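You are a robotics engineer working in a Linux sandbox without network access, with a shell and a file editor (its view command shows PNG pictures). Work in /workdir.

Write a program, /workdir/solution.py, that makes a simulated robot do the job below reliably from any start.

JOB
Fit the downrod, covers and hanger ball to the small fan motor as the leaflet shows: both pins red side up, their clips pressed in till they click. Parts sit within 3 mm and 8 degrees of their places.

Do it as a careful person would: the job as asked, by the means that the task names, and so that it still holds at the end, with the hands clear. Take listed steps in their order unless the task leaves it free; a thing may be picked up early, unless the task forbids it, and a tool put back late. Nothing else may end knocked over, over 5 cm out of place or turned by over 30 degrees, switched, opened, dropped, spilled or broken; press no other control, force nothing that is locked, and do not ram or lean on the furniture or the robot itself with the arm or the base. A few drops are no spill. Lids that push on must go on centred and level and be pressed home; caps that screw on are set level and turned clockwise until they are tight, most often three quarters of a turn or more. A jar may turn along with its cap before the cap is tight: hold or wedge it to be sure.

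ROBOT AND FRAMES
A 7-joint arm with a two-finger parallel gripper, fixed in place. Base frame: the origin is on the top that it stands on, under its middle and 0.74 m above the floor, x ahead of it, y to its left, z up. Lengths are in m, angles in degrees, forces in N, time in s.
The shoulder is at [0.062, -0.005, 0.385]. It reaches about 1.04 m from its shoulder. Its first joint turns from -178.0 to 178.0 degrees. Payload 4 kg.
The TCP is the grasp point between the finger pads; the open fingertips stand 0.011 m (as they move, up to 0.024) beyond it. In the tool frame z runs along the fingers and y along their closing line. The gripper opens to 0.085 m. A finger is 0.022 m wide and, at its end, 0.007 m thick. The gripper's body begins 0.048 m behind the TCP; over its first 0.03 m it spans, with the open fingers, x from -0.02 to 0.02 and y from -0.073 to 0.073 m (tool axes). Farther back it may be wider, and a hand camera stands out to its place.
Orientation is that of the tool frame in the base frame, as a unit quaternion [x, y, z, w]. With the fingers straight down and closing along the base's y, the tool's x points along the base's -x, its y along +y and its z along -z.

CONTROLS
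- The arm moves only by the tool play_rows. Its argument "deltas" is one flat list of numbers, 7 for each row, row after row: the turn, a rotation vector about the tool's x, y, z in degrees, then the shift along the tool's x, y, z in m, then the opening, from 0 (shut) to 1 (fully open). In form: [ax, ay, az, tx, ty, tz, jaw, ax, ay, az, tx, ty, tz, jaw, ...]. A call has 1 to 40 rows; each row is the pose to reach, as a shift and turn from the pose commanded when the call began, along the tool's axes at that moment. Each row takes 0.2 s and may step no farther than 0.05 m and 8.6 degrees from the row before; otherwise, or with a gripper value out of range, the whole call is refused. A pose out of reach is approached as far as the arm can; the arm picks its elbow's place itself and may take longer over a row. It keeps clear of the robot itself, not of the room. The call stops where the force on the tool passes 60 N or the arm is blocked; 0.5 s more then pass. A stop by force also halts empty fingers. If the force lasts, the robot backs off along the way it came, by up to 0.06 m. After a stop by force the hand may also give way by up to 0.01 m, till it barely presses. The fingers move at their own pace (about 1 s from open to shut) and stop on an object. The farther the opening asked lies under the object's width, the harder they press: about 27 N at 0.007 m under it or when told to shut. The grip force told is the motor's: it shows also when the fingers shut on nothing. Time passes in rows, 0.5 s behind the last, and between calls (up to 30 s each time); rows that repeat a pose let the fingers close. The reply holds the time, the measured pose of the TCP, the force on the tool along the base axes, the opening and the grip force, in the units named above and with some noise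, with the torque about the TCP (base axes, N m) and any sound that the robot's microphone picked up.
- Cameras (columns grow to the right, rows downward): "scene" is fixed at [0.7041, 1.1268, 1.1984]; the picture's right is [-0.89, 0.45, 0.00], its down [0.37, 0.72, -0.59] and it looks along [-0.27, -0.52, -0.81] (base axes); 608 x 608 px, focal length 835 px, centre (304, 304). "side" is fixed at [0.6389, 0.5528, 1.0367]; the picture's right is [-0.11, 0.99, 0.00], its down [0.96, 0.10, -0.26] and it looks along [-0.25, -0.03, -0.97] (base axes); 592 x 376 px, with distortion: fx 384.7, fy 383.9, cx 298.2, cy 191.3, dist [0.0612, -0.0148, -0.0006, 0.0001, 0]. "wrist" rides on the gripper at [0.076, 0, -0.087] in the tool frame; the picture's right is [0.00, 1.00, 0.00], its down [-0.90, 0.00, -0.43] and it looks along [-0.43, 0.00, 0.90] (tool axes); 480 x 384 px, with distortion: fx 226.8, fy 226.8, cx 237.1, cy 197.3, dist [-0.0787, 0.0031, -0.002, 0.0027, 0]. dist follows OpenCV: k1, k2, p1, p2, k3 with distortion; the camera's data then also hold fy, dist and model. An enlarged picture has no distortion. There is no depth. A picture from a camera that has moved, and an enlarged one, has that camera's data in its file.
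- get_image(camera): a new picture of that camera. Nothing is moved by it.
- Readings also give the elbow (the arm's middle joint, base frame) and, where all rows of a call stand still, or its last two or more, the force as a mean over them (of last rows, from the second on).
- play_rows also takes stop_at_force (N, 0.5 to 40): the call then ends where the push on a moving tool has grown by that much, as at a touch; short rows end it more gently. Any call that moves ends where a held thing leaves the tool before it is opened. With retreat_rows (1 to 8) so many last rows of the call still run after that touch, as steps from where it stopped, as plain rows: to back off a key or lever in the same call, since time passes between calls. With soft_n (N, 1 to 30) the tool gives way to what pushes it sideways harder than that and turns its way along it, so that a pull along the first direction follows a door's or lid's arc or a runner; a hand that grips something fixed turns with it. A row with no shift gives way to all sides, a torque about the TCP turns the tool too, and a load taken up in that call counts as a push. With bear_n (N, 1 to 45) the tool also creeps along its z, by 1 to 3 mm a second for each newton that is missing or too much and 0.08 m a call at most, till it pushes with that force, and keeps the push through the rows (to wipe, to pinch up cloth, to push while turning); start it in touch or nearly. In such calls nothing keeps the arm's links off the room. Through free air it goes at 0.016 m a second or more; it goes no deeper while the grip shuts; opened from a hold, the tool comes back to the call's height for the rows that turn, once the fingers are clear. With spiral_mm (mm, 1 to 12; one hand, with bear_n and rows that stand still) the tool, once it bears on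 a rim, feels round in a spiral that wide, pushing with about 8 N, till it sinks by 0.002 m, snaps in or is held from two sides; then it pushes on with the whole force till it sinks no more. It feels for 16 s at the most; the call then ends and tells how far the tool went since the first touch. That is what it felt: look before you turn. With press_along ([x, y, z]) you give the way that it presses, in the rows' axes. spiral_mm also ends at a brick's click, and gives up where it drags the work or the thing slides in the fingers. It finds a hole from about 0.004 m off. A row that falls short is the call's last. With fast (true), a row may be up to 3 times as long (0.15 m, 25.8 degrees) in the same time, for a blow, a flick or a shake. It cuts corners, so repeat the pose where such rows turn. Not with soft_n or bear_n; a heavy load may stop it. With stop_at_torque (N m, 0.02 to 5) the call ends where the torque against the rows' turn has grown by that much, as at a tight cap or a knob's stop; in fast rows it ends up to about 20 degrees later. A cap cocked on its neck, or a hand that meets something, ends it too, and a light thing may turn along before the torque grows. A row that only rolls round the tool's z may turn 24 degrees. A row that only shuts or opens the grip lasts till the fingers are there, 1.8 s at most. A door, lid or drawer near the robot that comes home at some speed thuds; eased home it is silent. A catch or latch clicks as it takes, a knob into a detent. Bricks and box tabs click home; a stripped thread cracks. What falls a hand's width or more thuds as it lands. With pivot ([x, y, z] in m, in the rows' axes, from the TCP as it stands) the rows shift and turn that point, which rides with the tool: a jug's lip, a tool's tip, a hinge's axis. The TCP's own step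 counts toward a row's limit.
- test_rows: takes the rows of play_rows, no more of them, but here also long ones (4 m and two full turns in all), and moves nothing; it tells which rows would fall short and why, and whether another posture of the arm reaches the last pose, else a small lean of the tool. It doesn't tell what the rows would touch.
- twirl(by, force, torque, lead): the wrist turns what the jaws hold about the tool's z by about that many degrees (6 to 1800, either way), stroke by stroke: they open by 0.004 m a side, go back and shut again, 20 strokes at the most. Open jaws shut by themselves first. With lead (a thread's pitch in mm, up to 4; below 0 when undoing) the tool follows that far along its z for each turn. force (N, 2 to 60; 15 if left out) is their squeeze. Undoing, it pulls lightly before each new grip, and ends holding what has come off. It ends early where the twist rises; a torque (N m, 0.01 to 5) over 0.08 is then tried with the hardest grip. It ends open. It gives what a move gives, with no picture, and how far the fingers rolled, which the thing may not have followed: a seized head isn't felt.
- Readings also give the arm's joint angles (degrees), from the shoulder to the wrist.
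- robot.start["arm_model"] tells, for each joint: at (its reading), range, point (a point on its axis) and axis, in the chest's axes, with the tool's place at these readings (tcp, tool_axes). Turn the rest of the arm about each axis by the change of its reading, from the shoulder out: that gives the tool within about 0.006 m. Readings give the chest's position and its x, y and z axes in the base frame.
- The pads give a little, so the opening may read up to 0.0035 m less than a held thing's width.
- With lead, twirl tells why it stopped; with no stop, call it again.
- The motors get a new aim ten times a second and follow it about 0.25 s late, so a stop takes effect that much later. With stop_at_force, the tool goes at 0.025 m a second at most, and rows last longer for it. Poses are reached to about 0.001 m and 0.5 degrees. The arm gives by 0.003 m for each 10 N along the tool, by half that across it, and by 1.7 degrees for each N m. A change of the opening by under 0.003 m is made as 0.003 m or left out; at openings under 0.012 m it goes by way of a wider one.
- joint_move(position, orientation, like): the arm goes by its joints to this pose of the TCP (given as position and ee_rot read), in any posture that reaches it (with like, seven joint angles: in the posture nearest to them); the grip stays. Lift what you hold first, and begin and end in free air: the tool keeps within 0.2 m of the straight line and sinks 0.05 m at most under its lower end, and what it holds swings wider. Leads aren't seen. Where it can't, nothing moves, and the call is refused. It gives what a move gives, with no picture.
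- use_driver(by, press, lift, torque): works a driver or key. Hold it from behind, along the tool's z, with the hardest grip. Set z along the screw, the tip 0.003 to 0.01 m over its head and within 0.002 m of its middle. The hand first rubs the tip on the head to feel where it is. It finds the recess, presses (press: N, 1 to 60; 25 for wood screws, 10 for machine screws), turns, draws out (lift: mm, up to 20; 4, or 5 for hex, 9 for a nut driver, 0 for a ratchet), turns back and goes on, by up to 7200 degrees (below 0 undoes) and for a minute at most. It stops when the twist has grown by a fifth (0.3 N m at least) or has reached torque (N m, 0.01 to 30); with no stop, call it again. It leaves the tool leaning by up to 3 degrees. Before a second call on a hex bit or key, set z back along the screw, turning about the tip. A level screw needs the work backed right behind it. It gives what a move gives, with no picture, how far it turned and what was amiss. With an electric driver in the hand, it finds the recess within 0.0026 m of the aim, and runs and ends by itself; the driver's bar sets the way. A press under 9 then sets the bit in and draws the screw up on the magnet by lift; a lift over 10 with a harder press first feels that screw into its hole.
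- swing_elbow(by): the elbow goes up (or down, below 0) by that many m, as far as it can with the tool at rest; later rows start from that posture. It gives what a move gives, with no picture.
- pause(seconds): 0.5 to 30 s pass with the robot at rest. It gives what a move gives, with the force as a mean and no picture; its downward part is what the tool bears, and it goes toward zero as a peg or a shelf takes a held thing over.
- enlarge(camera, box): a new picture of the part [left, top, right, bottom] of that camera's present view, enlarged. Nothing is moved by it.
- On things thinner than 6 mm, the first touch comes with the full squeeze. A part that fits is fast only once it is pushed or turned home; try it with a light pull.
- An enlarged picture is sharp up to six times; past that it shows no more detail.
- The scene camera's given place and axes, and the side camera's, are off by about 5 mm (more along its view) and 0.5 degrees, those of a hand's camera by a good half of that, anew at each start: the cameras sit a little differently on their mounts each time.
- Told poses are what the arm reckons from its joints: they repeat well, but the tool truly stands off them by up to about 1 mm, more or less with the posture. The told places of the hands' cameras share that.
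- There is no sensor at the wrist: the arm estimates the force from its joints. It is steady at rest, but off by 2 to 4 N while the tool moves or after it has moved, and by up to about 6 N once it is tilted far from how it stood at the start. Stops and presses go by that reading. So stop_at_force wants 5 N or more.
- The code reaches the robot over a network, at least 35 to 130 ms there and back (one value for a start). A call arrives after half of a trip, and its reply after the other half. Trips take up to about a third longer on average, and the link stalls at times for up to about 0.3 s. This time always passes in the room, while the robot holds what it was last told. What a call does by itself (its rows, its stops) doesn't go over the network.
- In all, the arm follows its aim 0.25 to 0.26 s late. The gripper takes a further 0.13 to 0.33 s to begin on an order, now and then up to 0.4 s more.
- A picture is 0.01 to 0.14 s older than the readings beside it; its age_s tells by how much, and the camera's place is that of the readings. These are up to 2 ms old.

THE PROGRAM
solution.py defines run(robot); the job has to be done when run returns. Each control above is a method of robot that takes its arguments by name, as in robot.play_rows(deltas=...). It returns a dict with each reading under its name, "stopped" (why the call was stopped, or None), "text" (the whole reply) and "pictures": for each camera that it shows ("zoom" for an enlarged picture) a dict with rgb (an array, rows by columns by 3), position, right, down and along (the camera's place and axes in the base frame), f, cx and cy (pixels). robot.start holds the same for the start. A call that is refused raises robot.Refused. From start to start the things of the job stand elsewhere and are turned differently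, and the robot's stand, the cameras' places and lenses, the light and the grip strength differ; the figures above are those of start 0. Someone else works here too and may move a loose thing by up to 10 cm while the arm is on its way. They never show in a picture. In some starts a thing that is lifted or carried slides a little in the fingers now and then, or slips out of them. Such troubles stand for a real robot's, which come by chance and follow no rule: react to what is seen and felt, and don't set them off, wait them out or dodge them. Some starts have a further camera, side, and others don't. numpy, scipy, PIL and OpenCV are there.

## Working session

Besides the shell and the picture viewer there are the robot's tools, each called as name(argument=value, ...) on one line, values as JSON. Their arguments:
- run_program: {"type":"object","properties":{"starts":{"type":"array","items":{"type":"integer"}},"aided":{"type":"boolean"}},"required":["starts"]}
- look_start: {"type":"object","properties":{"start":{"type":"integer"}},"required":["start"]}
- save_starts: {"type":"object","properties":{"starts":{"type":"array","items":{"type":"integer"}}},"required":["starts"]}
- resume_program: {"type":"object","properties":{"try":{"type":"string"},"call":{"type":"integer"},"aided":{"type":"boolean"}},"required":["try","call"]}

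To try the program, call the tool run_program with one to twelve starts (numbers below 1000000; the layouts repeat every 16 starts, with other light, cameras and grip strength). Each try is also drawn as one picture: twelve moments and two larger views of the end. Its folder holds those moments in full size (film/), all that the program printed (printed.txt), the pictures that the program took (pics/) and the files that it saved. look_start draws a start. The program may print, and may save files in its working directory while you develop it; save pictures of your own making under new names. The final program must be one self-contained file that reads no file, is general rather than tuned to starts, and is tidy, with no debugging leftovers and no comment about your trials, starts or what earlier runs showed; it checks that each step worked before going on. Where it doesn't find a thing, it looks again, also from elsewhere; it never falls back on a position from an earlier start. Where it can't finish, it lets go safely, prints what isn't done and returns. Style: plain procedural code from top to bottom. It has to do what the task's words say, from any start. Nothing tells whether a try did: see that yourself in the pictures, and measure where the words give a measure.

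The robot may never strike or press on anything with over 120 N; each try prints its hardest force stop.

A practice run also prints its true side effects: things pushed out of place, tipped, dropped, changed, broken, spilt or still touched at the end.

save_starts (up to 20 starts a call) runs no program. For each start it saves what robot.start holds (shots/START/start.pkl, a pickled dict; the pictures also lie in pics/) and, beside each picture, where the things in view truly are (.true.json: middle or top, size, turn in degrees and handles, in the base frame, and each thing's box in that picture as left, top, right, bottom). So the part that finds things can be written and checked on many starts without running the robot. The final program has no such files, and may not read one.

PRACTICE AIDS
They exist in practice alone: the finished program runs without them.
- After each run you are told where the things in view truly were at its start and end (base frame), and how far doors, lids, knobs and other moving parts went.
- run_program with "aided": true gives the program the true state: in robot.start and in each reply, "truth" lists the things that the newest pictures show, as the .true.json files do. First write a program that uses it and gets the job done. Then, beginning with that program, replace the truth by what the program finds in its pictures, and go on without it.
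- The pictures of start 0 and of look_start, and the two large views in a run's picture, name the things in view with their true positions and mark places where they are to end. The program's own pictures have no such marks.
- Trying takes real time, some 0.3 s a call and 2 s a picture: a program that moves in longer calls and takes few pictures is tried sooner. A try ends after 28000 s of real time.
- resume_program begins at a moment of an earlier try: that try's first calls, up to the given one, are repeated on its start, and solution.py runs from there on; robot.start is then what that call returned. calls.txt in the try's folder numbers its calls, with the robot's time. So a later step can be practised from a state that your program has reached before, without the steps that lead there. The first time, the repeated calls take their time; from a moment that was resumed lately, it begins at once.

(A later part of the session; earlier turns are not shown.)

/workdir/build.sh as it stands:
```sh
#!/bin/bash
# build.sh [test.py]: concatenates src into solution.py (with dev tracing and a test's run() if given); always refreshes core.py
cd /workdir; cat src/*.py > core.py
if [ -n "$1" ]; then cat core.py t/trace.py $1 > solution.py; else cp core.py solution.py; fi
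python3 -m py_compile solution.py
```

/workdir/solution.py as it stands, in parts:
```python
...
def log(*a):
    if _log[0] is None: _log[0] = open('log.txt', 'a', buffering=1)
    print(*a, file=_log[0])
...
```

```bash
cd /workdir; for s in 312 313 314 315; do echo == $s; grep -n "INJECT\|BARRED\|>> fetch ball\|>> push_through upper\|>> put_aside\|LIKELIEST ball\|END" runs/046_start$s/log.txt | cut -c1-170; done; python3 -m t.lowroll2 046 2>&1 | tail; python3 -m t.endst 046 | cut -c1-250
```

```text
== 312
63:LIKELIEST ball of 48 q 0.94 colour 0.96 [276.7  55.3   9.1] [150.    0.1  -0.1] cpu 2
1158:INJECT spin
1270:LIKELIEST ball of 11 q 0.84 colour 1.00 [  0.9  -0.5 194.6] [11.3 -0.2  0.1] cpu 2
1271:BARRED? upper pin True yaw 11.9
1272:>> put_aside upper pin
1396:BARRED? upper pin False yaw -0.1
1434:>> push_through upper pin
1656:END real 1933
== 313
62:LIKELIEST ball of 48 q 0.87 colour 0.97 [275.7  55.4   9.4] [150.1   0.   -0.1] cpu 3
883:INJECT spin
934:LIKELIEST ball of 11 q 0.86 colour 0.92 [ -0.5  -0.9 194.5] [-15.    0.4   0. ] cpu 3
935:BARRED? upper pin True yaw -16.5
936:>> put_aside upper pin
1060:BARRED? upper pin False yaw 0.1
1117:>> push_through upper pin
1348:END real 1560
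== 314
62:LIKELIEST ball of 48 q 0.92 colour 0.92 [276.3  55.8   9.4] [150.    0.   -0.3] cpu 2
918:INJECT spin
1027:LIKELIEST ball of 11 q 0.82 colour 1.00 [  1.    0.3 194.1] [ 4.5 -0.3  0.2] cpu 3
1028:BARRED? upper pin False yaw -0.0
1066:>> push_through upper pin
1295:END real 1496
== 315
62:LIKELIEST ball of 48 q 0.93 colour 0.97 [275.9  54.5   9.6] [-30.   -0.1   0.1] cpu 2
1025:INJECT spin
1074:LIKELIEST ball of 11 q 0.89 colour 0.79 [ -0.8  -0.6 194.4] [-27.9   0.2   0.1] cpu 3
1075:BARRED? upper pin True yaw -29.7
1076:>> put_aside upper pin
1279:BARRED? upper pin False yaw 0.0
1317:>> push_through upper pin
1545:END real 1761
046 312 cover off [0. 0.] []1
046 313 cover off [0. 0.] []1 [slide_home ball]6 [let_go ball]18 [push_through upper pin]20 [push_through upper pin]22 [press_down upper clip ]30
046 314 cover off [0. 0.] []0 [push_through upper pin]4 [push_through upper pin]1 [let_go upper pin]4
046 315 cover off [-0. -1.] []1
046_start312 | pinL(0,0,107) y+0 t0 | clipL(-20,4,117) y-1 t0 | ball(-1,1,220) y+0 t0 | pinU(-1,1,227) y+0 t0 | clipU(-21,4,237) y+0 t0
046_start313 | pinL(0,0,107) y+1 t30 | clipL(-21,4,118) y-1 t1 | ball(0,0,220) y+2 t0 | pinU(0,0,227) y+2 t1 | clipU(-21,3,237) y+2 t1
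046_start314 | pinL(0,0,107) y+0 t5 | clipL(-20,4,117) y-3 t5 | ball(-1,0,220) y-1 t0 | pinU(-1,0,227) y-1 t0 | clipU(-21,3,237) y-1 t0
046_start315 | pinL(0,0,107) y+0 t1 | clipL(-20,3,118) y+3 t1 | ball(-1,-1,220) y+2 t0 | pinU(-1,-1,227) y+2 t0 | clipU(-21,2,237) y+2 t0
```

```bash
cd /workdir; cat t/lowroll2.py; sed -n 850,900p runs/046_start313/log.txt | cut -c1-210
```

```text
# changes of the lower pin's true tilt after its clip is done
import pickle,sys,glob,re,numpy as np
for b in sys.argv[1:]:
  for d in sorted(glob.glob(f'runs/{b}_start*')):
    phase={}; cur=''; on=False
    for l in open(d+'/log.txt'):
        if l.startswith('DONE lower clip'): on=True
        if l.startswith('>>'): cur=l[3:].strip()[:22]
        m=re.match(r'\s+view (\d+) wrist',l)
        if m and on: phase[int(m[1])]=cur
    last=None; out=[]; cov=''
    for n in sorted(phase):
        try: dd=pickle.load(open(f'{d}/view{n:03d}.pkl','rb'))
        except: continue
        tr=dd['truth'] or []
        for t in tr:
            if t['name']=='cross pin' and abs(t['centre'][2]-.107)<.003:
                if last is None or abs(t['tilt']-last)>=2: out.append('[%s]%d'%(phase[n] if last is not None else '',t['tilt'])); last=t['tilt']
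        if phase[n]=='let_go cover' and not cov:
            c=[t['centre'] for t in tr if 'cover' in t['name']]; p=[t['centre'] for t in tr if t['name']=='cross pin' and abs(t['centre'][2]-.107)<.003]
            if c and p: cov=str(np.round(1000*(np.array(c[0])-p[0])[:2]@dd['things']['board'][0][:2,:2],1))
    if cov: print(d[5:].replace('_start',' '),'cover off',cov,*out)
   view 176 scene
OBSERVE ok ['ball', 'rod'] [] 0.87 [[0.87, 1.0], [0.86, 0.96]] drift [ 0.1 -0.   0.3] [ 0.  -0.1  0. ]
      ball change [-0.  -0.  -0.5] [ 0.  -0.2 -0.1] now [ -0.   -0.6 266.6] [ 1.9 -0.4 -0.3] misfit [71.8  0.7  0.6]
      rod change [-0.  0. -0.] [0.4 0.  0.1] now [ 0.1  0.  90.8] [-0.6  0.1  0. ] misfit [-0.2  0.6  2.2]
 #405 play_ {'stop_at_force': 8} t 650.9 [ -2.7  -0.8 307.6] [  1.5 -12.1 179.6] F [ 0.4  0.6 -0.2] w 31.0   
 #406 pause {'seconds': 0.6} t 652.0 [ -2.6  -0.8 308.1] [  1.4 -12.1 179.7] F [ 0.6  0.4 -0.2] w 31.0   
 #407 enlarge wrist
   view 177 wrist
 #408 enlarge scene
   view 178 scene
OBSERVE ok ['ball', 'rod'] [] 0.87 [[0.86, 1.0], [0.88, 0.97]] drift [0.1 0.1 0.2] [ 0.  -0.1  0. ]
      ball change [-0.1  0.1  0.1] [-0.1  0.1  0. ] now [  0.4   0.2 255. ] [ 1.3  0.1 -0. ] misfit [60.2  0.2  0.2]
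      rod change [-0.  0. -0.] [ 0.1 -0.  -0. ] now [ 0.1  0.  90.8] [-0.5  0.  -0. ] misfit [-0.2  0.6  2.1]
 #409 play_ {'stop_at_force': 8} t 653.4 [ -2.8  -0.6 301.9] [  1.4 -12.1 179.7] F [-0.1  0.3 -0.2] w 31.0   
 #410 pause {'seconds': 0.6} t 654.6 [ -2.6  -0.6 302.8] [  1.4 -12.1 179.7] F [-0.3  0.  -0.3] w 31.0   
 #411 enlarge wrist
   view 179 wrist
 #412 enlarge scene
   view 180 scene
OBSERVE ok ['ball', 'rod'] [] 0.88 [[0.88, 1.0], [0.89, 0.96]] drift [-0.   0.   0.1] [ 0.  -0.2  0. ]
      ball change [-0. -0. -0.] [ 0. -0. -0.] now [  0.3   0.2 249.7] [ 1.3  0.1 -0.1] misfit [54.9  0.2  0.2]
      rod change [-0. -0. -0.] [-0. -0.  0.] now [ 0.1  0.  90.8] [-0.6  0.  -0. ] misfit [-0.2  0.6  2.1]
 #413 play_ {'stop_at_force': 8} t 656.1 [ -3.5  -1.5 298. ] [  1.5 -12.1 179.6] F [-0.1  0.2  1.3] w 31.0   
>> slide_home ball
 #414 play_ {'stop_at_force': 7.0} t 663.5 [ -2.6  -1.3 248.3] [  1.4 -12.1 179.7] F [ 1.  -0.1 -1.3] w 31.0   
 #415 pause {'seconds': 0.6} t 664.6 [ -2.6  -1.3 248.3] [  1.4 -12.1 179.7] F [ 1.1 -0.1 -1.3] w 31.0   
 #416 enlarge wrist
   view 181 wrist
 #417 enlarge scene
   view 182 scene
OBSERVE ok ['ball', 'rod'] [] 0.88 [[0.89, 1.0], [0.87, 0.97]] drift [-0.1 -0.   0. ] [ 0.  -0.2  0. ]
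      ball change [-0.1 -0.   0.1] [ 0.   0.1 -0.1] now [  0.1  -0.5 195.5] [ 1.4  0.3 -0.1] misfit [0.7 0.5 0.3]
      rod change [ 0. -0. -0.] [0.1 0.2 0.3] now [ 0.1  0.  90.8] [-0.5  0.2  0.3] misfit [-0.2  0.6  2.1]
INJECT spin
 #418 play_ {'stop_at_force': 10} t 667.5 [ -2.8  -0.8 247.8] [-16.1 -12.5 179.9] F [-0.2  0.1 -0.3] w 31.0   
>> let_go ball
 #419 play_  t 668.8 [ -2.8  -0.8 247.8] [-16.1 -12.5 179.9] F [-0.1 -0.1 -0.2] w 50.0   
 #420 play_  t 671.2 [ -3.   -0.2 298. ] [-16.1 -12.5 179.9] F [ 0.4  0.3 -2.1] w 50.0   
DONE ball [0. 0. 0.] [  0.6  -0.7 194.7] [ 1.6 -0.   0. ]
==== checkpoint ball call 420
PLAN upper pin cpu 7 ('[11.5  0.  21.7] [  0.   0. 180.]', 'w 12 cost -12', 'direct short 0 roll 0')
>> pick upper pin
 #421 play_  t 679.3 [ -3.   -0.2 297.7] [-16.1 -12.5 179.9] F [ 0.6  0.3 -2.2] w 24.1   
 #422 play_  t 681.7 [ -2.6  -0.6 340.4] [-16.1 -12.5 179.9] F [ 1.   0.6 -1.6] w 24.1   
 #423 joint  t 690.2 [ -46.  -181.4  340.1] [178.   -6.1 178.6] F [-0.2 -0.2  0.2] w 24.1   [   4   40    1   62    2   84 -141]
 #424 play_  t 693.0 [ -46.3 -181.5   85.4] [178.   -6.1 178.6] F [ 0.3 -0.7  0.3] w 24.1   
 #425 pause {'seconds': 0.6} t 694.1 [ -46.2 -181.1   85.3] [178.   -6.1 178.6] F [ 0.3 -0.6  0.3] w 24.1   
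 #426 enlarge wrist
   view 183 wrist
 #427 enlarge scene
   view 184 scene
```

```bash
cd /workdir; ./build.sh; cp solution.py final_047.py; grep -c "log(" solution.py; awk 'length>130' solution.py | wc -l; python3 -m pyflakes solution.py 2>/dev/null | head
```

```text
0
0
```

run_program(starts=[328,329,330,331,332,333,334,335,336,337,338,339])

```text
start 328: the program ran to its end; ended at 1137 s after 731 calls; force stops 0; side effects: none; picture: runs/047_start328/film.png
truly, at the start (base frame, m): short downrod middle [0.588, 0.352, 0.085], turned 70.0 degrees; cross pin middle [0.858, 0.34, 0.013], turned -85.0 degrees; coupling cover middle [0.714, 0.211, 0.053], turned 40.0 degrees; trim ring middle [0.344, -0.121, 0.014], turned 112.0 degrees; white canopy middle [0.329, 0.07, 0.035], turned -12.0 degrees; hanger ball middle [0.666, 0.416, 0.035], turned 15.0 degrees; cross pin middle [0.814, 0.232, 0.016], turned -45.0 degrees; spring clip middle [0.445, -0.041, 0.034], turned 45.0 degrees; spring clip middle [0.487, 0.001, 0.034], turned 45.0 degrees; downrod leaflet middle [0.306, 0.363, 0.133], turned 39.0 degrees
truly, at the end (base frame, m): short downrod middle [0.511, 0.182, 0.167], turned 47.0 degrees; cross pin middle [0.511, 0.182, 0.227], turned 48.0 degrees; coupling cover middle [0.51, 0.181, 0.126], turned 26.0 degrees; trim ring middle [0.51, 0.182, 0.149], turned 111.0 degrees; white canopy middle [0.511, 0.182, 0.181], turned 111.0 degrees; hanger ball middle [0.51, 0.182, 0.22], turned 48.0 degrees; cross pin middle [0.511, 0.182, 0.107], turned 46.0 degrees; spring clip middle [0.495, 0.169, 0.237], turned 47.0 degrees; small fan motor middle [0.511, 0.182, 0.066], turned 45.0 degrees; green kit board middle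 [0.532, 0.161, 0.017], turned 45.0 degrees; downrod leaflet middle [0.306, 0.363, 0.133], turned 39.0 degrees

start 329: the program ran to its end; ended at 926 s after 575 calls; force stops 0; side effects: none; picture: runs/047_start329/film.png
truly, at the start (base frame, m): short downrod middle [0.588, 0.352, 0.085], turned 70.0 degrees; cross pin middle [0.622, 0.039, 0.014], turned -137.0 degrees; coupling cover middle [0.825, 0.349, 0.053], turned 66.0 degrees; trim ring middle [0.499, -0.078, 0.014], turned 12.0 degrees; white canopy middle [0.339, 0.073, 0.035], turned -35.0 degrees; hanger ball middle [0.666, 0.416, 0.035], turned 15.0 degrees; cross pin middle [0.556, -0.021, 0.012], turned -31.0 degrees; small fan motor middle [0.51, 0.183, 0.066], turned 45.0 degrees; green kit board middle [0.532, 0.161, 0.017], turned 45.0 degrees
truly, at the end (base frame, m): short downrod middle [0.51, 0.182, 0.167], turned 46.0 degrees; cross pin middle [0.511, 0.183, 0.107], turned 45.0 degrees; coupling cover middle [0.51, 0.182, 0.126], turned 52.0 degrees; trim ring middle [0.509, 0.182, 0.149], turned 88.0 degrees; white canopy middle [0.511, 0.182, 0.181], turned 87.0 degrees; hanger ball middle [0.51, 0.182, 0.22], turned 46.0 degrees; cross pin middle [0.51, 0.182, 0.227], turned 46.0 degrees; spring clip middle [0.493, 0.17, 0.237], turned 47.0 degrees; small fan motor middle [0.51, 0.183, 0.066], turned 45.0 degrees; green kit board middle [0.532, 0.161, 0.017], turned 45.0 degrees; downrod leaflet middle [0.32, 0.391, 0.133], turned 34.0 degrees
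Trying again: the canopy slipped out of the fingers.

start 330: the program ran to its end; ended at 1030 s after 674 calls; force stops 0; side effects: none; picture: runs/047_start330/film.png
truly, at the start (base frame, m): short downrod middle [0.624, 0.388, 0.085], turned 70.0 degrees; cross pin middle [0.771, 0.169, 0.011], turned -86.0 degrees; coupling cover middle [0.867, 0.318, 0.053], turned -4.0 degrees; trim ring middle [0.561, -0.02, 0.014], turned 142.0 degrees; white canopy middle [0.355, 0.076, 0.035], turned 45.0 degrees; hanger ball middle [0.701, 0.451, 0.035], turned 15.0 degrees; cross pin middle [0.599, 0.072, 0.014], turned -160.0 degrees; spring clip middle [0.48, -0.006, 0.034], turned 45.0 degrees; spring clip middle [0.523, 0.037, 0.034], turned 45.0 degrees; small fan motor middle [0.546, 0.218, 0.066], turned 45.0 degrees; downrod leaflet middle [0.348, 0.371, 0.133], turned 44.0 degrees; green kit board middle [0.567, 0.197, 0.017], turned 45.0 degrees
truly, at the end (base frame, m): short downrod middle [0.546, 0.218, 0.167], turned 45.0 degrees; cross pin middle [0.546, 0.218, 0.227], turned 46.0 degrees; coupling cover middle [0.545, 0.218, 0.126], turned 12.0 degrees; trim ring middle [0.545, 0.217, 0.149], turned 171.0 degrees; white canopy middle [0.546, 0.217, 0.181], turned 149.0 degrees; hanger ball middle [0.545, 0.218, 0.22], turned 46.0 degrees; cross pin middle [0.546, 0.218, 0.107], turned 45.0 degrees; spring clip middle [0.529, 0.206, 0.237], turned 44.0 degrees; small fan motor middle [0.546, 0.218, 0.066], turned 45.0 degrees; green kit board middle [0.567, 0.197, 0.017], turned 45.0 degrees; downrod leaflet middle [0.348, 0.371, 0.133], turned 44.0 degrees

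start 331: the program ran to its end; ended at 1142 s after 729 calls; force stops 0; side effects: none; picture: runs/047_start331/film.png
truly, at the start (base frame, m): short downrod middle [0.217, 0.615, 0.085], turned 115.0 degrees; cross pin middle [0.45, 0.42, 0.014], turned 179.0 degrees; coupling cover middle [0.383, 0.773, 0.053], turned -88.0 degrees; trim ring middle [0.468, 0.322, 0.014], turned -14.0 degrees; white canopy middle [0.275, 0.238, 0.035], turned -142.0 degrees; hanger ball middle [0.227, 0.715, 0.035], turned 60.0 degrees; cross pin middle [0.467, 0.536, 0.013], turned -23.0 degrees; downrod leaflet middle [-0.002, 0.464, 0.133], turned 83.0 degrees; small fan motor middle [0.282, 0.44, 0.066], turned 90.0 degrees; green kit board middle [0.312, 0.44, 0.017], turned 90.0 degrees
truly, at the end (base frame, m): short downrod middle [0.285, 0.439, 0.167], turned 92.0 degrees; cross pin middle [0.287, 0.437, 0.227], turned 93.0 degrees; coupling cover middle [0.285, 0.439, 0.126], turned -86.0 degrees; trim ring middle [0.284, 0.439, 0.149], turned 31.0 degrees; white canopy middle [0.284, 0.439, 0.181], turned -22.0 degrees; hanger ball middle [0.287, 0.438, 0.22], turned 94.0 degrees; cross pin middle [0.282, 0.441, 0.107], turned 91.0 degrees; spring clip middle [0.286, 0.417, 0.238], turned 91.0 degrees; small fan motor middle [0.282, 0.44, 0.066], turned 90.0 degrees; green kit board middle [0.312, 0.44, 0.017], turned 90.0 degrees; downrod leaflet middle [-0.002, 0.464, 0.133], turned 83.0 degrees
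Trying again: the cover slipped out of the fingers.
Trying again: the canopy is not seen where it was.

start 332: the program ran to its end; ended at 1033 s after 644 calls; force stops 0; side effects: none; picture: runs/047_start332/film.png
truly, at the start (base frame, m): short downrod middle [0.402, 0.143, 0.085], turned -110.0 degrees; cross pin middle [0.404, 0.088, 0.014], turned -35.0 degrees; coupling cover middle [0.269, 0.34, 0.053], turned 136.0 degrees; trim ring middle [0.33, 0.441, 0.012], turned 18.0 degrees; white canopy middle [0.658, 0.407, 0.035], turned 48.0 degrees; hanger ball middle [0.324, 0.079, 0.035], turned -165.0 degrees; cross pin middle [0.423, 0.448, 0.014], turned -139.0 degrees; spring clip middle [0.545, 0.536, 0.034], turned -135.0 degrees; spring clip middle [0.503, 0.494, 0.034], turned -135.0 degrees; downrod leaflet middle [0.653, 0.105, 0.133], turned -130.0 degrees; small fan motor middle [0.479, 0.313, 0.066], turned -135.0 degrees; green kit board middle [0.458, 0.334, 0.017], turned -135.0 degrees
truly, at the end (base frame, m): short downrod middle [0.479, 0.313, 0.167], turned -135.0 degrees; cross pin middle [0.479, 0.313, 0.107], turned -135.0 degrees; coupling cover middle [0.479, 0.313, 0.126], turned 45.0 degrees; trim ring middle [0.48, 0.313, 0.149], turned -45.0 degrees; white canopy middle [0.48, 0.313, 0.181], turned 47.0 degrees; hanger ball middle [0.48, 0.313, 0.22], turned -136.0 degrees; cross pin middle [0.48, 0.313, 0.227], turned -135.0 degrees; spring clip middle [0.496, 0.325, 0.237], turned -136.0 degrees; small fan motor middle [0.479, 0.313, 0.066], turned -135.0 degrees; green kit board middle [0.458, 0.334, 0.017], turned -135.0 degrees; downrod leaflet middle [0.653, 0.105, 0.133], turned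 -130.0 degrees

start 333: the program ran to its end; ended at 406 s after 190 calls; force stops 0; side effects: dr pin on the floor; picture: runs/047_start333/film.png
truly, at the start (base frame, m): short downrod middle [0.588, 0.352, 0.085], turned 70.0 degrees; cross pin middle [0.648, 0.09, 0.014], turned -49.0 degrees; coupling cover middle [0.813, 0.324, 0.053], turned 55.0 degrees; trim ring middle [0.566, 0.014, 0.014], turned 125.0 degrees; white canopy middle [0.344, 0.073, 0.035], turned -137.0 degrees; hanger ball middle [0.666, 0.416, 0.035], turned 15.0 degrees; cross pin middle [0.641, 0.319, 0.014], turned 101.0 degrees; spring clip middle [0.445, -0.041, 0.034], turned 45.0 degrees; spring clip middle [0.487, 0.001, 0.034], turned 45.0 degrees; small fan motor middle [0.51, 0.183, 0.066], turned 45.0 degrees; green kit board middle [0.532, 0.161, 0.017], turned 45.0 degrees
truly, at the end (base frame, m): short downrod middle [0.51, 0.182, 0.167], turned 46.0 degrees; cross pin middle [1.217, -0.836, -0.735], turned -98.0 degrees; coupling cover middle [0.813, 0.324, 0.053], turned 55.0 degrees; trim ring middle [0.566, 0.014, 0.014], turned 125.0 degrees; white canopy middle [0.344, 0.073, 0.035], turned -137.0 degrees; hanger ball middle [0.666, 0.416, 0.035], turned 15.0 degrees; cross pin middle [0.641, 0.319, 0.014], turned 101.0 degrees; spring clip middle [0.445, -0.041, 0.034], turned 45.0 degrees; spring clip middle [0.487, 0.001, 0.034], turned 45.0 degrees; small fan motor middle [0.51, 0.183, 0.066], turned 45.0 degrees; downrod leaflet middle [0.334, 0.41, 0.133], turned 47.0 degrees; green kit board middle [0.532, 0.161, 0.017], turned 45.0 degrees
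Trying again: the lower pin slipped out of the fingers.
Stopped: not found: lower pin. Not fitted: lower pin, lower clip, cover, ring, canopy, ball, upper pin, upper clip.

start 334: the program ran to its end; ended at 826 s after 544 calls; force stops 0; side effects: none; picture: runs/047_start334/film.png
truly, at the start (base frame, m): short downrod middle [0.615, -0.217, 0.085], turned 25.0 degrees; cross pin middle [0.703, -0.476, 0.01], turned 137.0 degrees; coupling cover middle [0.737, -0.385, 0.053], turned -76.0 degrees; trim ring middle [0.234, -0.46, 0.014], turned -5.0 degrees; white canopy middle [0.234, -0.239, 0.035], turned 98.0 degrees; hanger ball middle [0.715, -0.227, 0.035], turned -30.0 degrees; cross pin middle [0.516, -0.415, 0.014], turned -2.0 degrees; spring clip middle [0.235, -0.394, 0.034], turned 0.0 degrees; spring clip middle [0.295, -0.394, 0.034], turned 0.0 degrees; small fan motor middle [0.44, -0.282, 0.066], turned 0.0 degrees; green kit board middle [0.44, -0.312, 0.017], turned 0.0 degrees
truly, at the end (base frame, m): short downrod middle [0.44, -0.282, 0.167], turned -1.0 degrees; cross pin middle [0.44, -0.282, 0.107], turned 0.0 degrees; coupling cover middle [0.439, -0.283, 0.126], turned -60.0 degrees; trim ring middle [0.439, -0.283, 0.149], turned 11.0 degrees; white canopy middle [0.438, -0.283, 0.181], turned 24.0 degrees; hanger ball middle [0.439, -0.282, 0.22], turned -1.0 degrees; cross pin middle [0.439, -0.282, 0.227], turned -1.0 degrees; spring clip middle [0.419, -0.279, 0.237], turned -2.0 degrees; small fan motor middle [0.44, -0.282, 0.066], turned 0.0 degrees; green kit board middle [0.44, -0.312, 0.017], turned 0.0 degrees; downrod leaflet middle [0.469, -0.011, 0.133], turned -3.0 degrees

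start 335: the program ran to its end; ended at 1256 s after 792 calls; force stops 0; side effects: none; picture: runs/047_start335/film.png
truly, at the start (base frame, m): short downrod middle [0.217, 0.615, 0.085], turned 115.0 degrees; cross pin middle [0.479, 0.691, 0.01], turned 155.0 degrees; coupling cover middle [0.455, 0.435, 0.053], turned 102.0 degrees; trim ring middle [0.237, 0.222, 0.014], turned 110.0 degrees; white canopy middle [0.278, 0.088, 0.035], turned 89.0 degrees; hanger ball middle [0.227, 0.715, 0.035], turned 60.0 degrees; cross pin middle [0.39, 0.697, 0.014], turned 2.0 degrees; spring clip middle [0.394, 0.296, 0.034], turned 90.0 degrees; small fan motor middle [0.282, 0.44, 0.066], turned 90.0 degrees; green kit board middle [0.312, 0.44, 0.017], turned 90.0 degrees
truly, at the end (base frame, m): short downrod middle [0.282, 0.439, 0.167], turned 91.0 degrees; cross pin middle [0.282, 0.439, 0.227], turned 91.0 degrees; coupling cover middle [0.282, 0.439, 0.126], turned 119.0 degrees; trim ring middle [0.283, 0.439, 0.149], turned -118.0 degrees; white canopy middle [0.282, 0.438, 0.181], turned -115.0 degrees; hanger ball middle [0.282, 0.439, 0.22], turned 91.0 degrees; cross pin middle [0.282, 0.44, 0.107], turned 90.0 degrees; spring clip middle [0.279, 0.418, 0.237], turned 91.0 degrees; small fan motor middle [0.282, 0.439, 0.066], turned 90.0 degrees; green kit board middle [0.312, 0.44, 0.017], turned 90.0 degrees; downrod leaflet middle [0.02, 0.475, 0.133], turned 93.0 degrees
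Trying again: the lower pin slipped out of the fingers.
Trying again: the upper pin does not slide home.

start 336: the program ran to its end; ended at 894 s after 582 calls; force stops 0; side effects: none; picture: runs/047_start336/film.png
truly, at the start (base frame, m): short downrod middle [0.217, 0.665, 0.085], turned 115.0 degrees; cross pin middle [0.151, 0.723, 0.012], turned -53.0 degrees; coupling cover middle [0.302, 0.675, 0.053], turned 2.0 degrees; trim ring middle [0.382, 0.227, 0.014], turned -148.0 degrees; white canopy middle [0.219, 0.284, 0.035], turned -157.0 degrees; hanger ball middle [0.227, 0.765, 0.035], turned 60.0 degrees; cross pin middle [0.487, 0.557, 0.01], turned 171.0 degrees; small fan motor middle [0.282, 0.49, 0.066], turned 90.0 degrees; green kit board middle [0.312, 0.49, 0.017], turned 90.0 degrees; downrod leaflet middle [0.002, 0.454, 0.133], turned 88.0 degrees
truly, at the end (base frame, m): short downrod middle [0.282, 0.489, 0.167], turned 91.0 degrees; cross pin middle [0.282, 0.49, 0.107], turned 90.0 degrees; coupling cover middle [0.283, 0.489, 0.126], turned 3.0 degrees; trim ring middle [0.283, 0.49, 0.149], turned 168.0 degrees; white canopy middle [0.283, 0.49, 0.181], turned -53.0 degrees; hanger ball middle [0.282, 0.489, 0.22], turned 91.0 degrees; cross pin middle [0.282, 0.489, 0.227], turned 91.0 degrees; spring clip middle [0.28, 0.469, 0.237], turned 91.0 degrees; small fan motor middle [0.282, 0.49, 0.066], turned 90.0 degrees; green kit board middle [0.312, 0.49, 0.017], turned 90.0 degrees; downrod leaflet middle [0.002, 0.454, 0.133], turned 88.0 degrees

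start 337: the program ran to its end; ended at 975 s after 659 calls; force stops 0; side effects: none; picture: runs/047_start337/film.png
truly, at the start (base frame, m): short downrod middle [0.615, -0.167, 0.085], turned 25.0 degrees; cross pin middle [0.452, -0.389, 0.014], turned 156.0 degrees; coupling cover middle [0.787, -0.363, 0.053], turned -99.0 degrees; trim ring middle [0.28, -0.405, 0.014], turned 96.0 degrees; white canopy middle [0.205, -0.197, 0.035], turned 0.0 degrees; hanger ball middle [0.715, -0.177, 0.035], turned -30.0 degrees; cross pin middle [0.732, -0.257, 0.014], turned 51.0 degrees; small fan motor middle [0.44, -0.232, 0.066], turned 0.0 degrees; green kit board middle [0.44, -0.262, 0.017], turned 0.0 degrees
truly, at the end (base frame, m): short downrod middle [0.44, -0.232, 0.167], turned 1.0 degrees; cross pin middle [0.44, -0.232, 0.227], turned 1.0 degrees; coupling cover middle [0.439, -0.232, 0.126], turned -160.0 degrees; trim ring middle [0.44, -0.233, 0.149], turned -115.0 degrees; white canopy middle [0.44, -0.233, 0.181], turned 133.0 degrees; hanger ball middle [0.44, -0.232, 0.22], turned 1.0 degrees; cross pin middle [0.44, -0.232, 0.107], turned 0.0 degrees; spring clip middle [0.42, -0.23, 0.237], turned 1.0 degrees; small fan motor middle [0.44, -0.232, 0.066], turned 0.0 degrees; green kit board middle [0.44, -0.262, 0.017], turned 0.0 degrees; downrod leaflet middle [0.454, 0.046, 0.133], turned 5.0 degrees

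start 338: the program ran to its end; ended at 797 s after 558 calls; force stops 0; side effects: none; picture: runs/047_start338/film.png
truly, at the start (base frame, m): short downrod middle [0.385, -0.183, 0.085], turned -155.0 degrees; cross pin middle [0.222, -0.157, 0.014], turned -80.0 degrees; coupling cover middle [0.367, 0.004, 0.053], turned -107.0 degrees; trim ring middle [0.884, 0.056, 0.014], turned 13.0 degrees; white canopy middle [0.782, -0.199, 0.035], turned -85.0 degrees; hanger ball middle [0.285, -0.173, 0.035], turned 150.0 degrees; cross pin middle [0.629, 0.037, 0.014], turned -99.0 degrees; downrod leaflet middle [0.59, -0.391, 0.133], turned 178.0 degrees
truly, at the end (base frame, m): short downrod middle [0.56, -0.118, 0.167], turned -179.0 degrees; cross pin middle [0.56, -0.118, 0.107], turned -180.0 degrees; coupling cover middle [0.56, -0.117, 0.126], turned 163.0 degrees; trim ring middle [0.56, -0.117, 0.149], turned -2.0 degrees; white canopy middle [0.56, -0.117, 0.181], turned -86.0 degrees; hanger ball middle [0.56, -0.118, 0.22], turned -179.0 degrees; cross pin middle [0.561, -0.118, 0.227], turned -179.0 degrees; spring clip middle [0.581, -0.12, 0.237], turned -179.0 degrees; small fan motor middle [0.56, -0.118, 0.066], turned -180.0 degrees; green kit board middle [0.56, -0.088, 0.017], turned -180.0 degrees; downrod leaflet middle [0.59, -0.391, 0.133], turned 178.0 degrees

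start 339: the program ran to its end; ended at 1096 s after 510 calls; force stops 0; side effects: none; picture: runs/047_start339/film.png
truly, at the start (base frame, m): short downrod middle [0.553, 0.317, 0.085], turned 70.0 degrees; cross pin middle [0.66, 0.051, 0.005], turned 47.0 degrees; coupling cover middle [0.785, 0.234, 0.053], turned -162.0 degrees; trim ring middle [0.538, -0.064, 0.013], turned 180.0 degrees; white canopy middle [0.306, -0.032, 0.035], turned -25.0 degrees; hanger ball middle [0.631, 0.381, 0.035], turned 15.0 degrees; cross pin middle [0.68, 0.349, 0.014], turned 36.0 degrees; spring clip middle [0.41, -0.076, 0.034], turned 45.0 degrees; spring clip middle [0.452, -0.034, 0.034], turned 45.0 degrees
truly, at the end (base frame, m): short downrod middle [0.475, 0.148, 0.167], turned 45.0 degrees; cross pin middle [0.66, 0.051, 0.005], turned 47.0 degrees; coupling cover middle [0.785, 0.234, 0.053], turned -162.0 degrees; trim ring middle [0.538, -0.064, 0.013], turned 180.0 degrees; white canopy middle [0.306, -0.032, 0.035], turned -25.0 degrees; hanger ball middle [0.631, 0.381, 0.035], turned 15.0 degrees; cross pin middle [0.631, 0.133, 0.036], turned -46.0 degrees; spring clip middle [0.41, -0.076, 0.034], turned 45.0 degrees; spring clip middle [0.452, -0.034, 0.034], turned 45.0 degrees; small fan motor middle [0.475, 0.147, 0.066], turned 45.0 degrees; green kit board middle [0.496, 0.126, 0.017], turned 45.0 degrees; downrod leaflet middle [0.264, 0.308, 0.133], turned 42.0 degrees
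Trying again: the lower pin slipped out of the fingers.
Stopped: there is no way to take the lower pin. Not fitted: lower pin, lower clip, cover, ring, canopy, ball, upper pin, upper clip.
```

```bash
cd /workdir; for s in 331 333 339; do echo == $s; cat runs/047_start$s/printed.txt; tail -5 runs/047_start$s/calls.txt | cut -c1-200; done; ls runs/047_start339/film
```

```text
== 331
Trying again: the cover slipped out of the fingers.
Trying again: the canopy is not seen where it was.
725 1135.9 s enlarge
726 1136.0 s enlarge
727 1136.5 s enlarge
728 1136.5 s enlarge
729 1141.8 s play_rows
== 333
Trying again: the lower pin slipped out of the fingers.
Stopped: not found: lower pin. Not fitted: lower pin, lower clip, cover, ring, canopy, ball, upper pin, upper clip.
186 389.4 s enlarge
187 389.5 s enlarge
188 389.5 s enlarge
189 389.6 s enlarge
190 406.3 s play_rows
== 339
Trying again: the lower pin slipped out of the fingers.
Stopped: there is no way to take the lower pin. Not fitted: lower pin, lower clip, cover, ring, canopy, ball, upper pin, upper clip.
506 1086.3 s joint_move
507 1087.5 s pause
508 1087.6 s enlarge
509 1087.8 s enlarge
510 1095.8 s play_rows
00_0s.png
01_25s.png
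02_75s.png
03_100s.png
04_147s.png
05_188s.png
06_315s.png
07_417s.png
08_614s.png
09_771s.png
10_1033s.png
11_1096s.png
```

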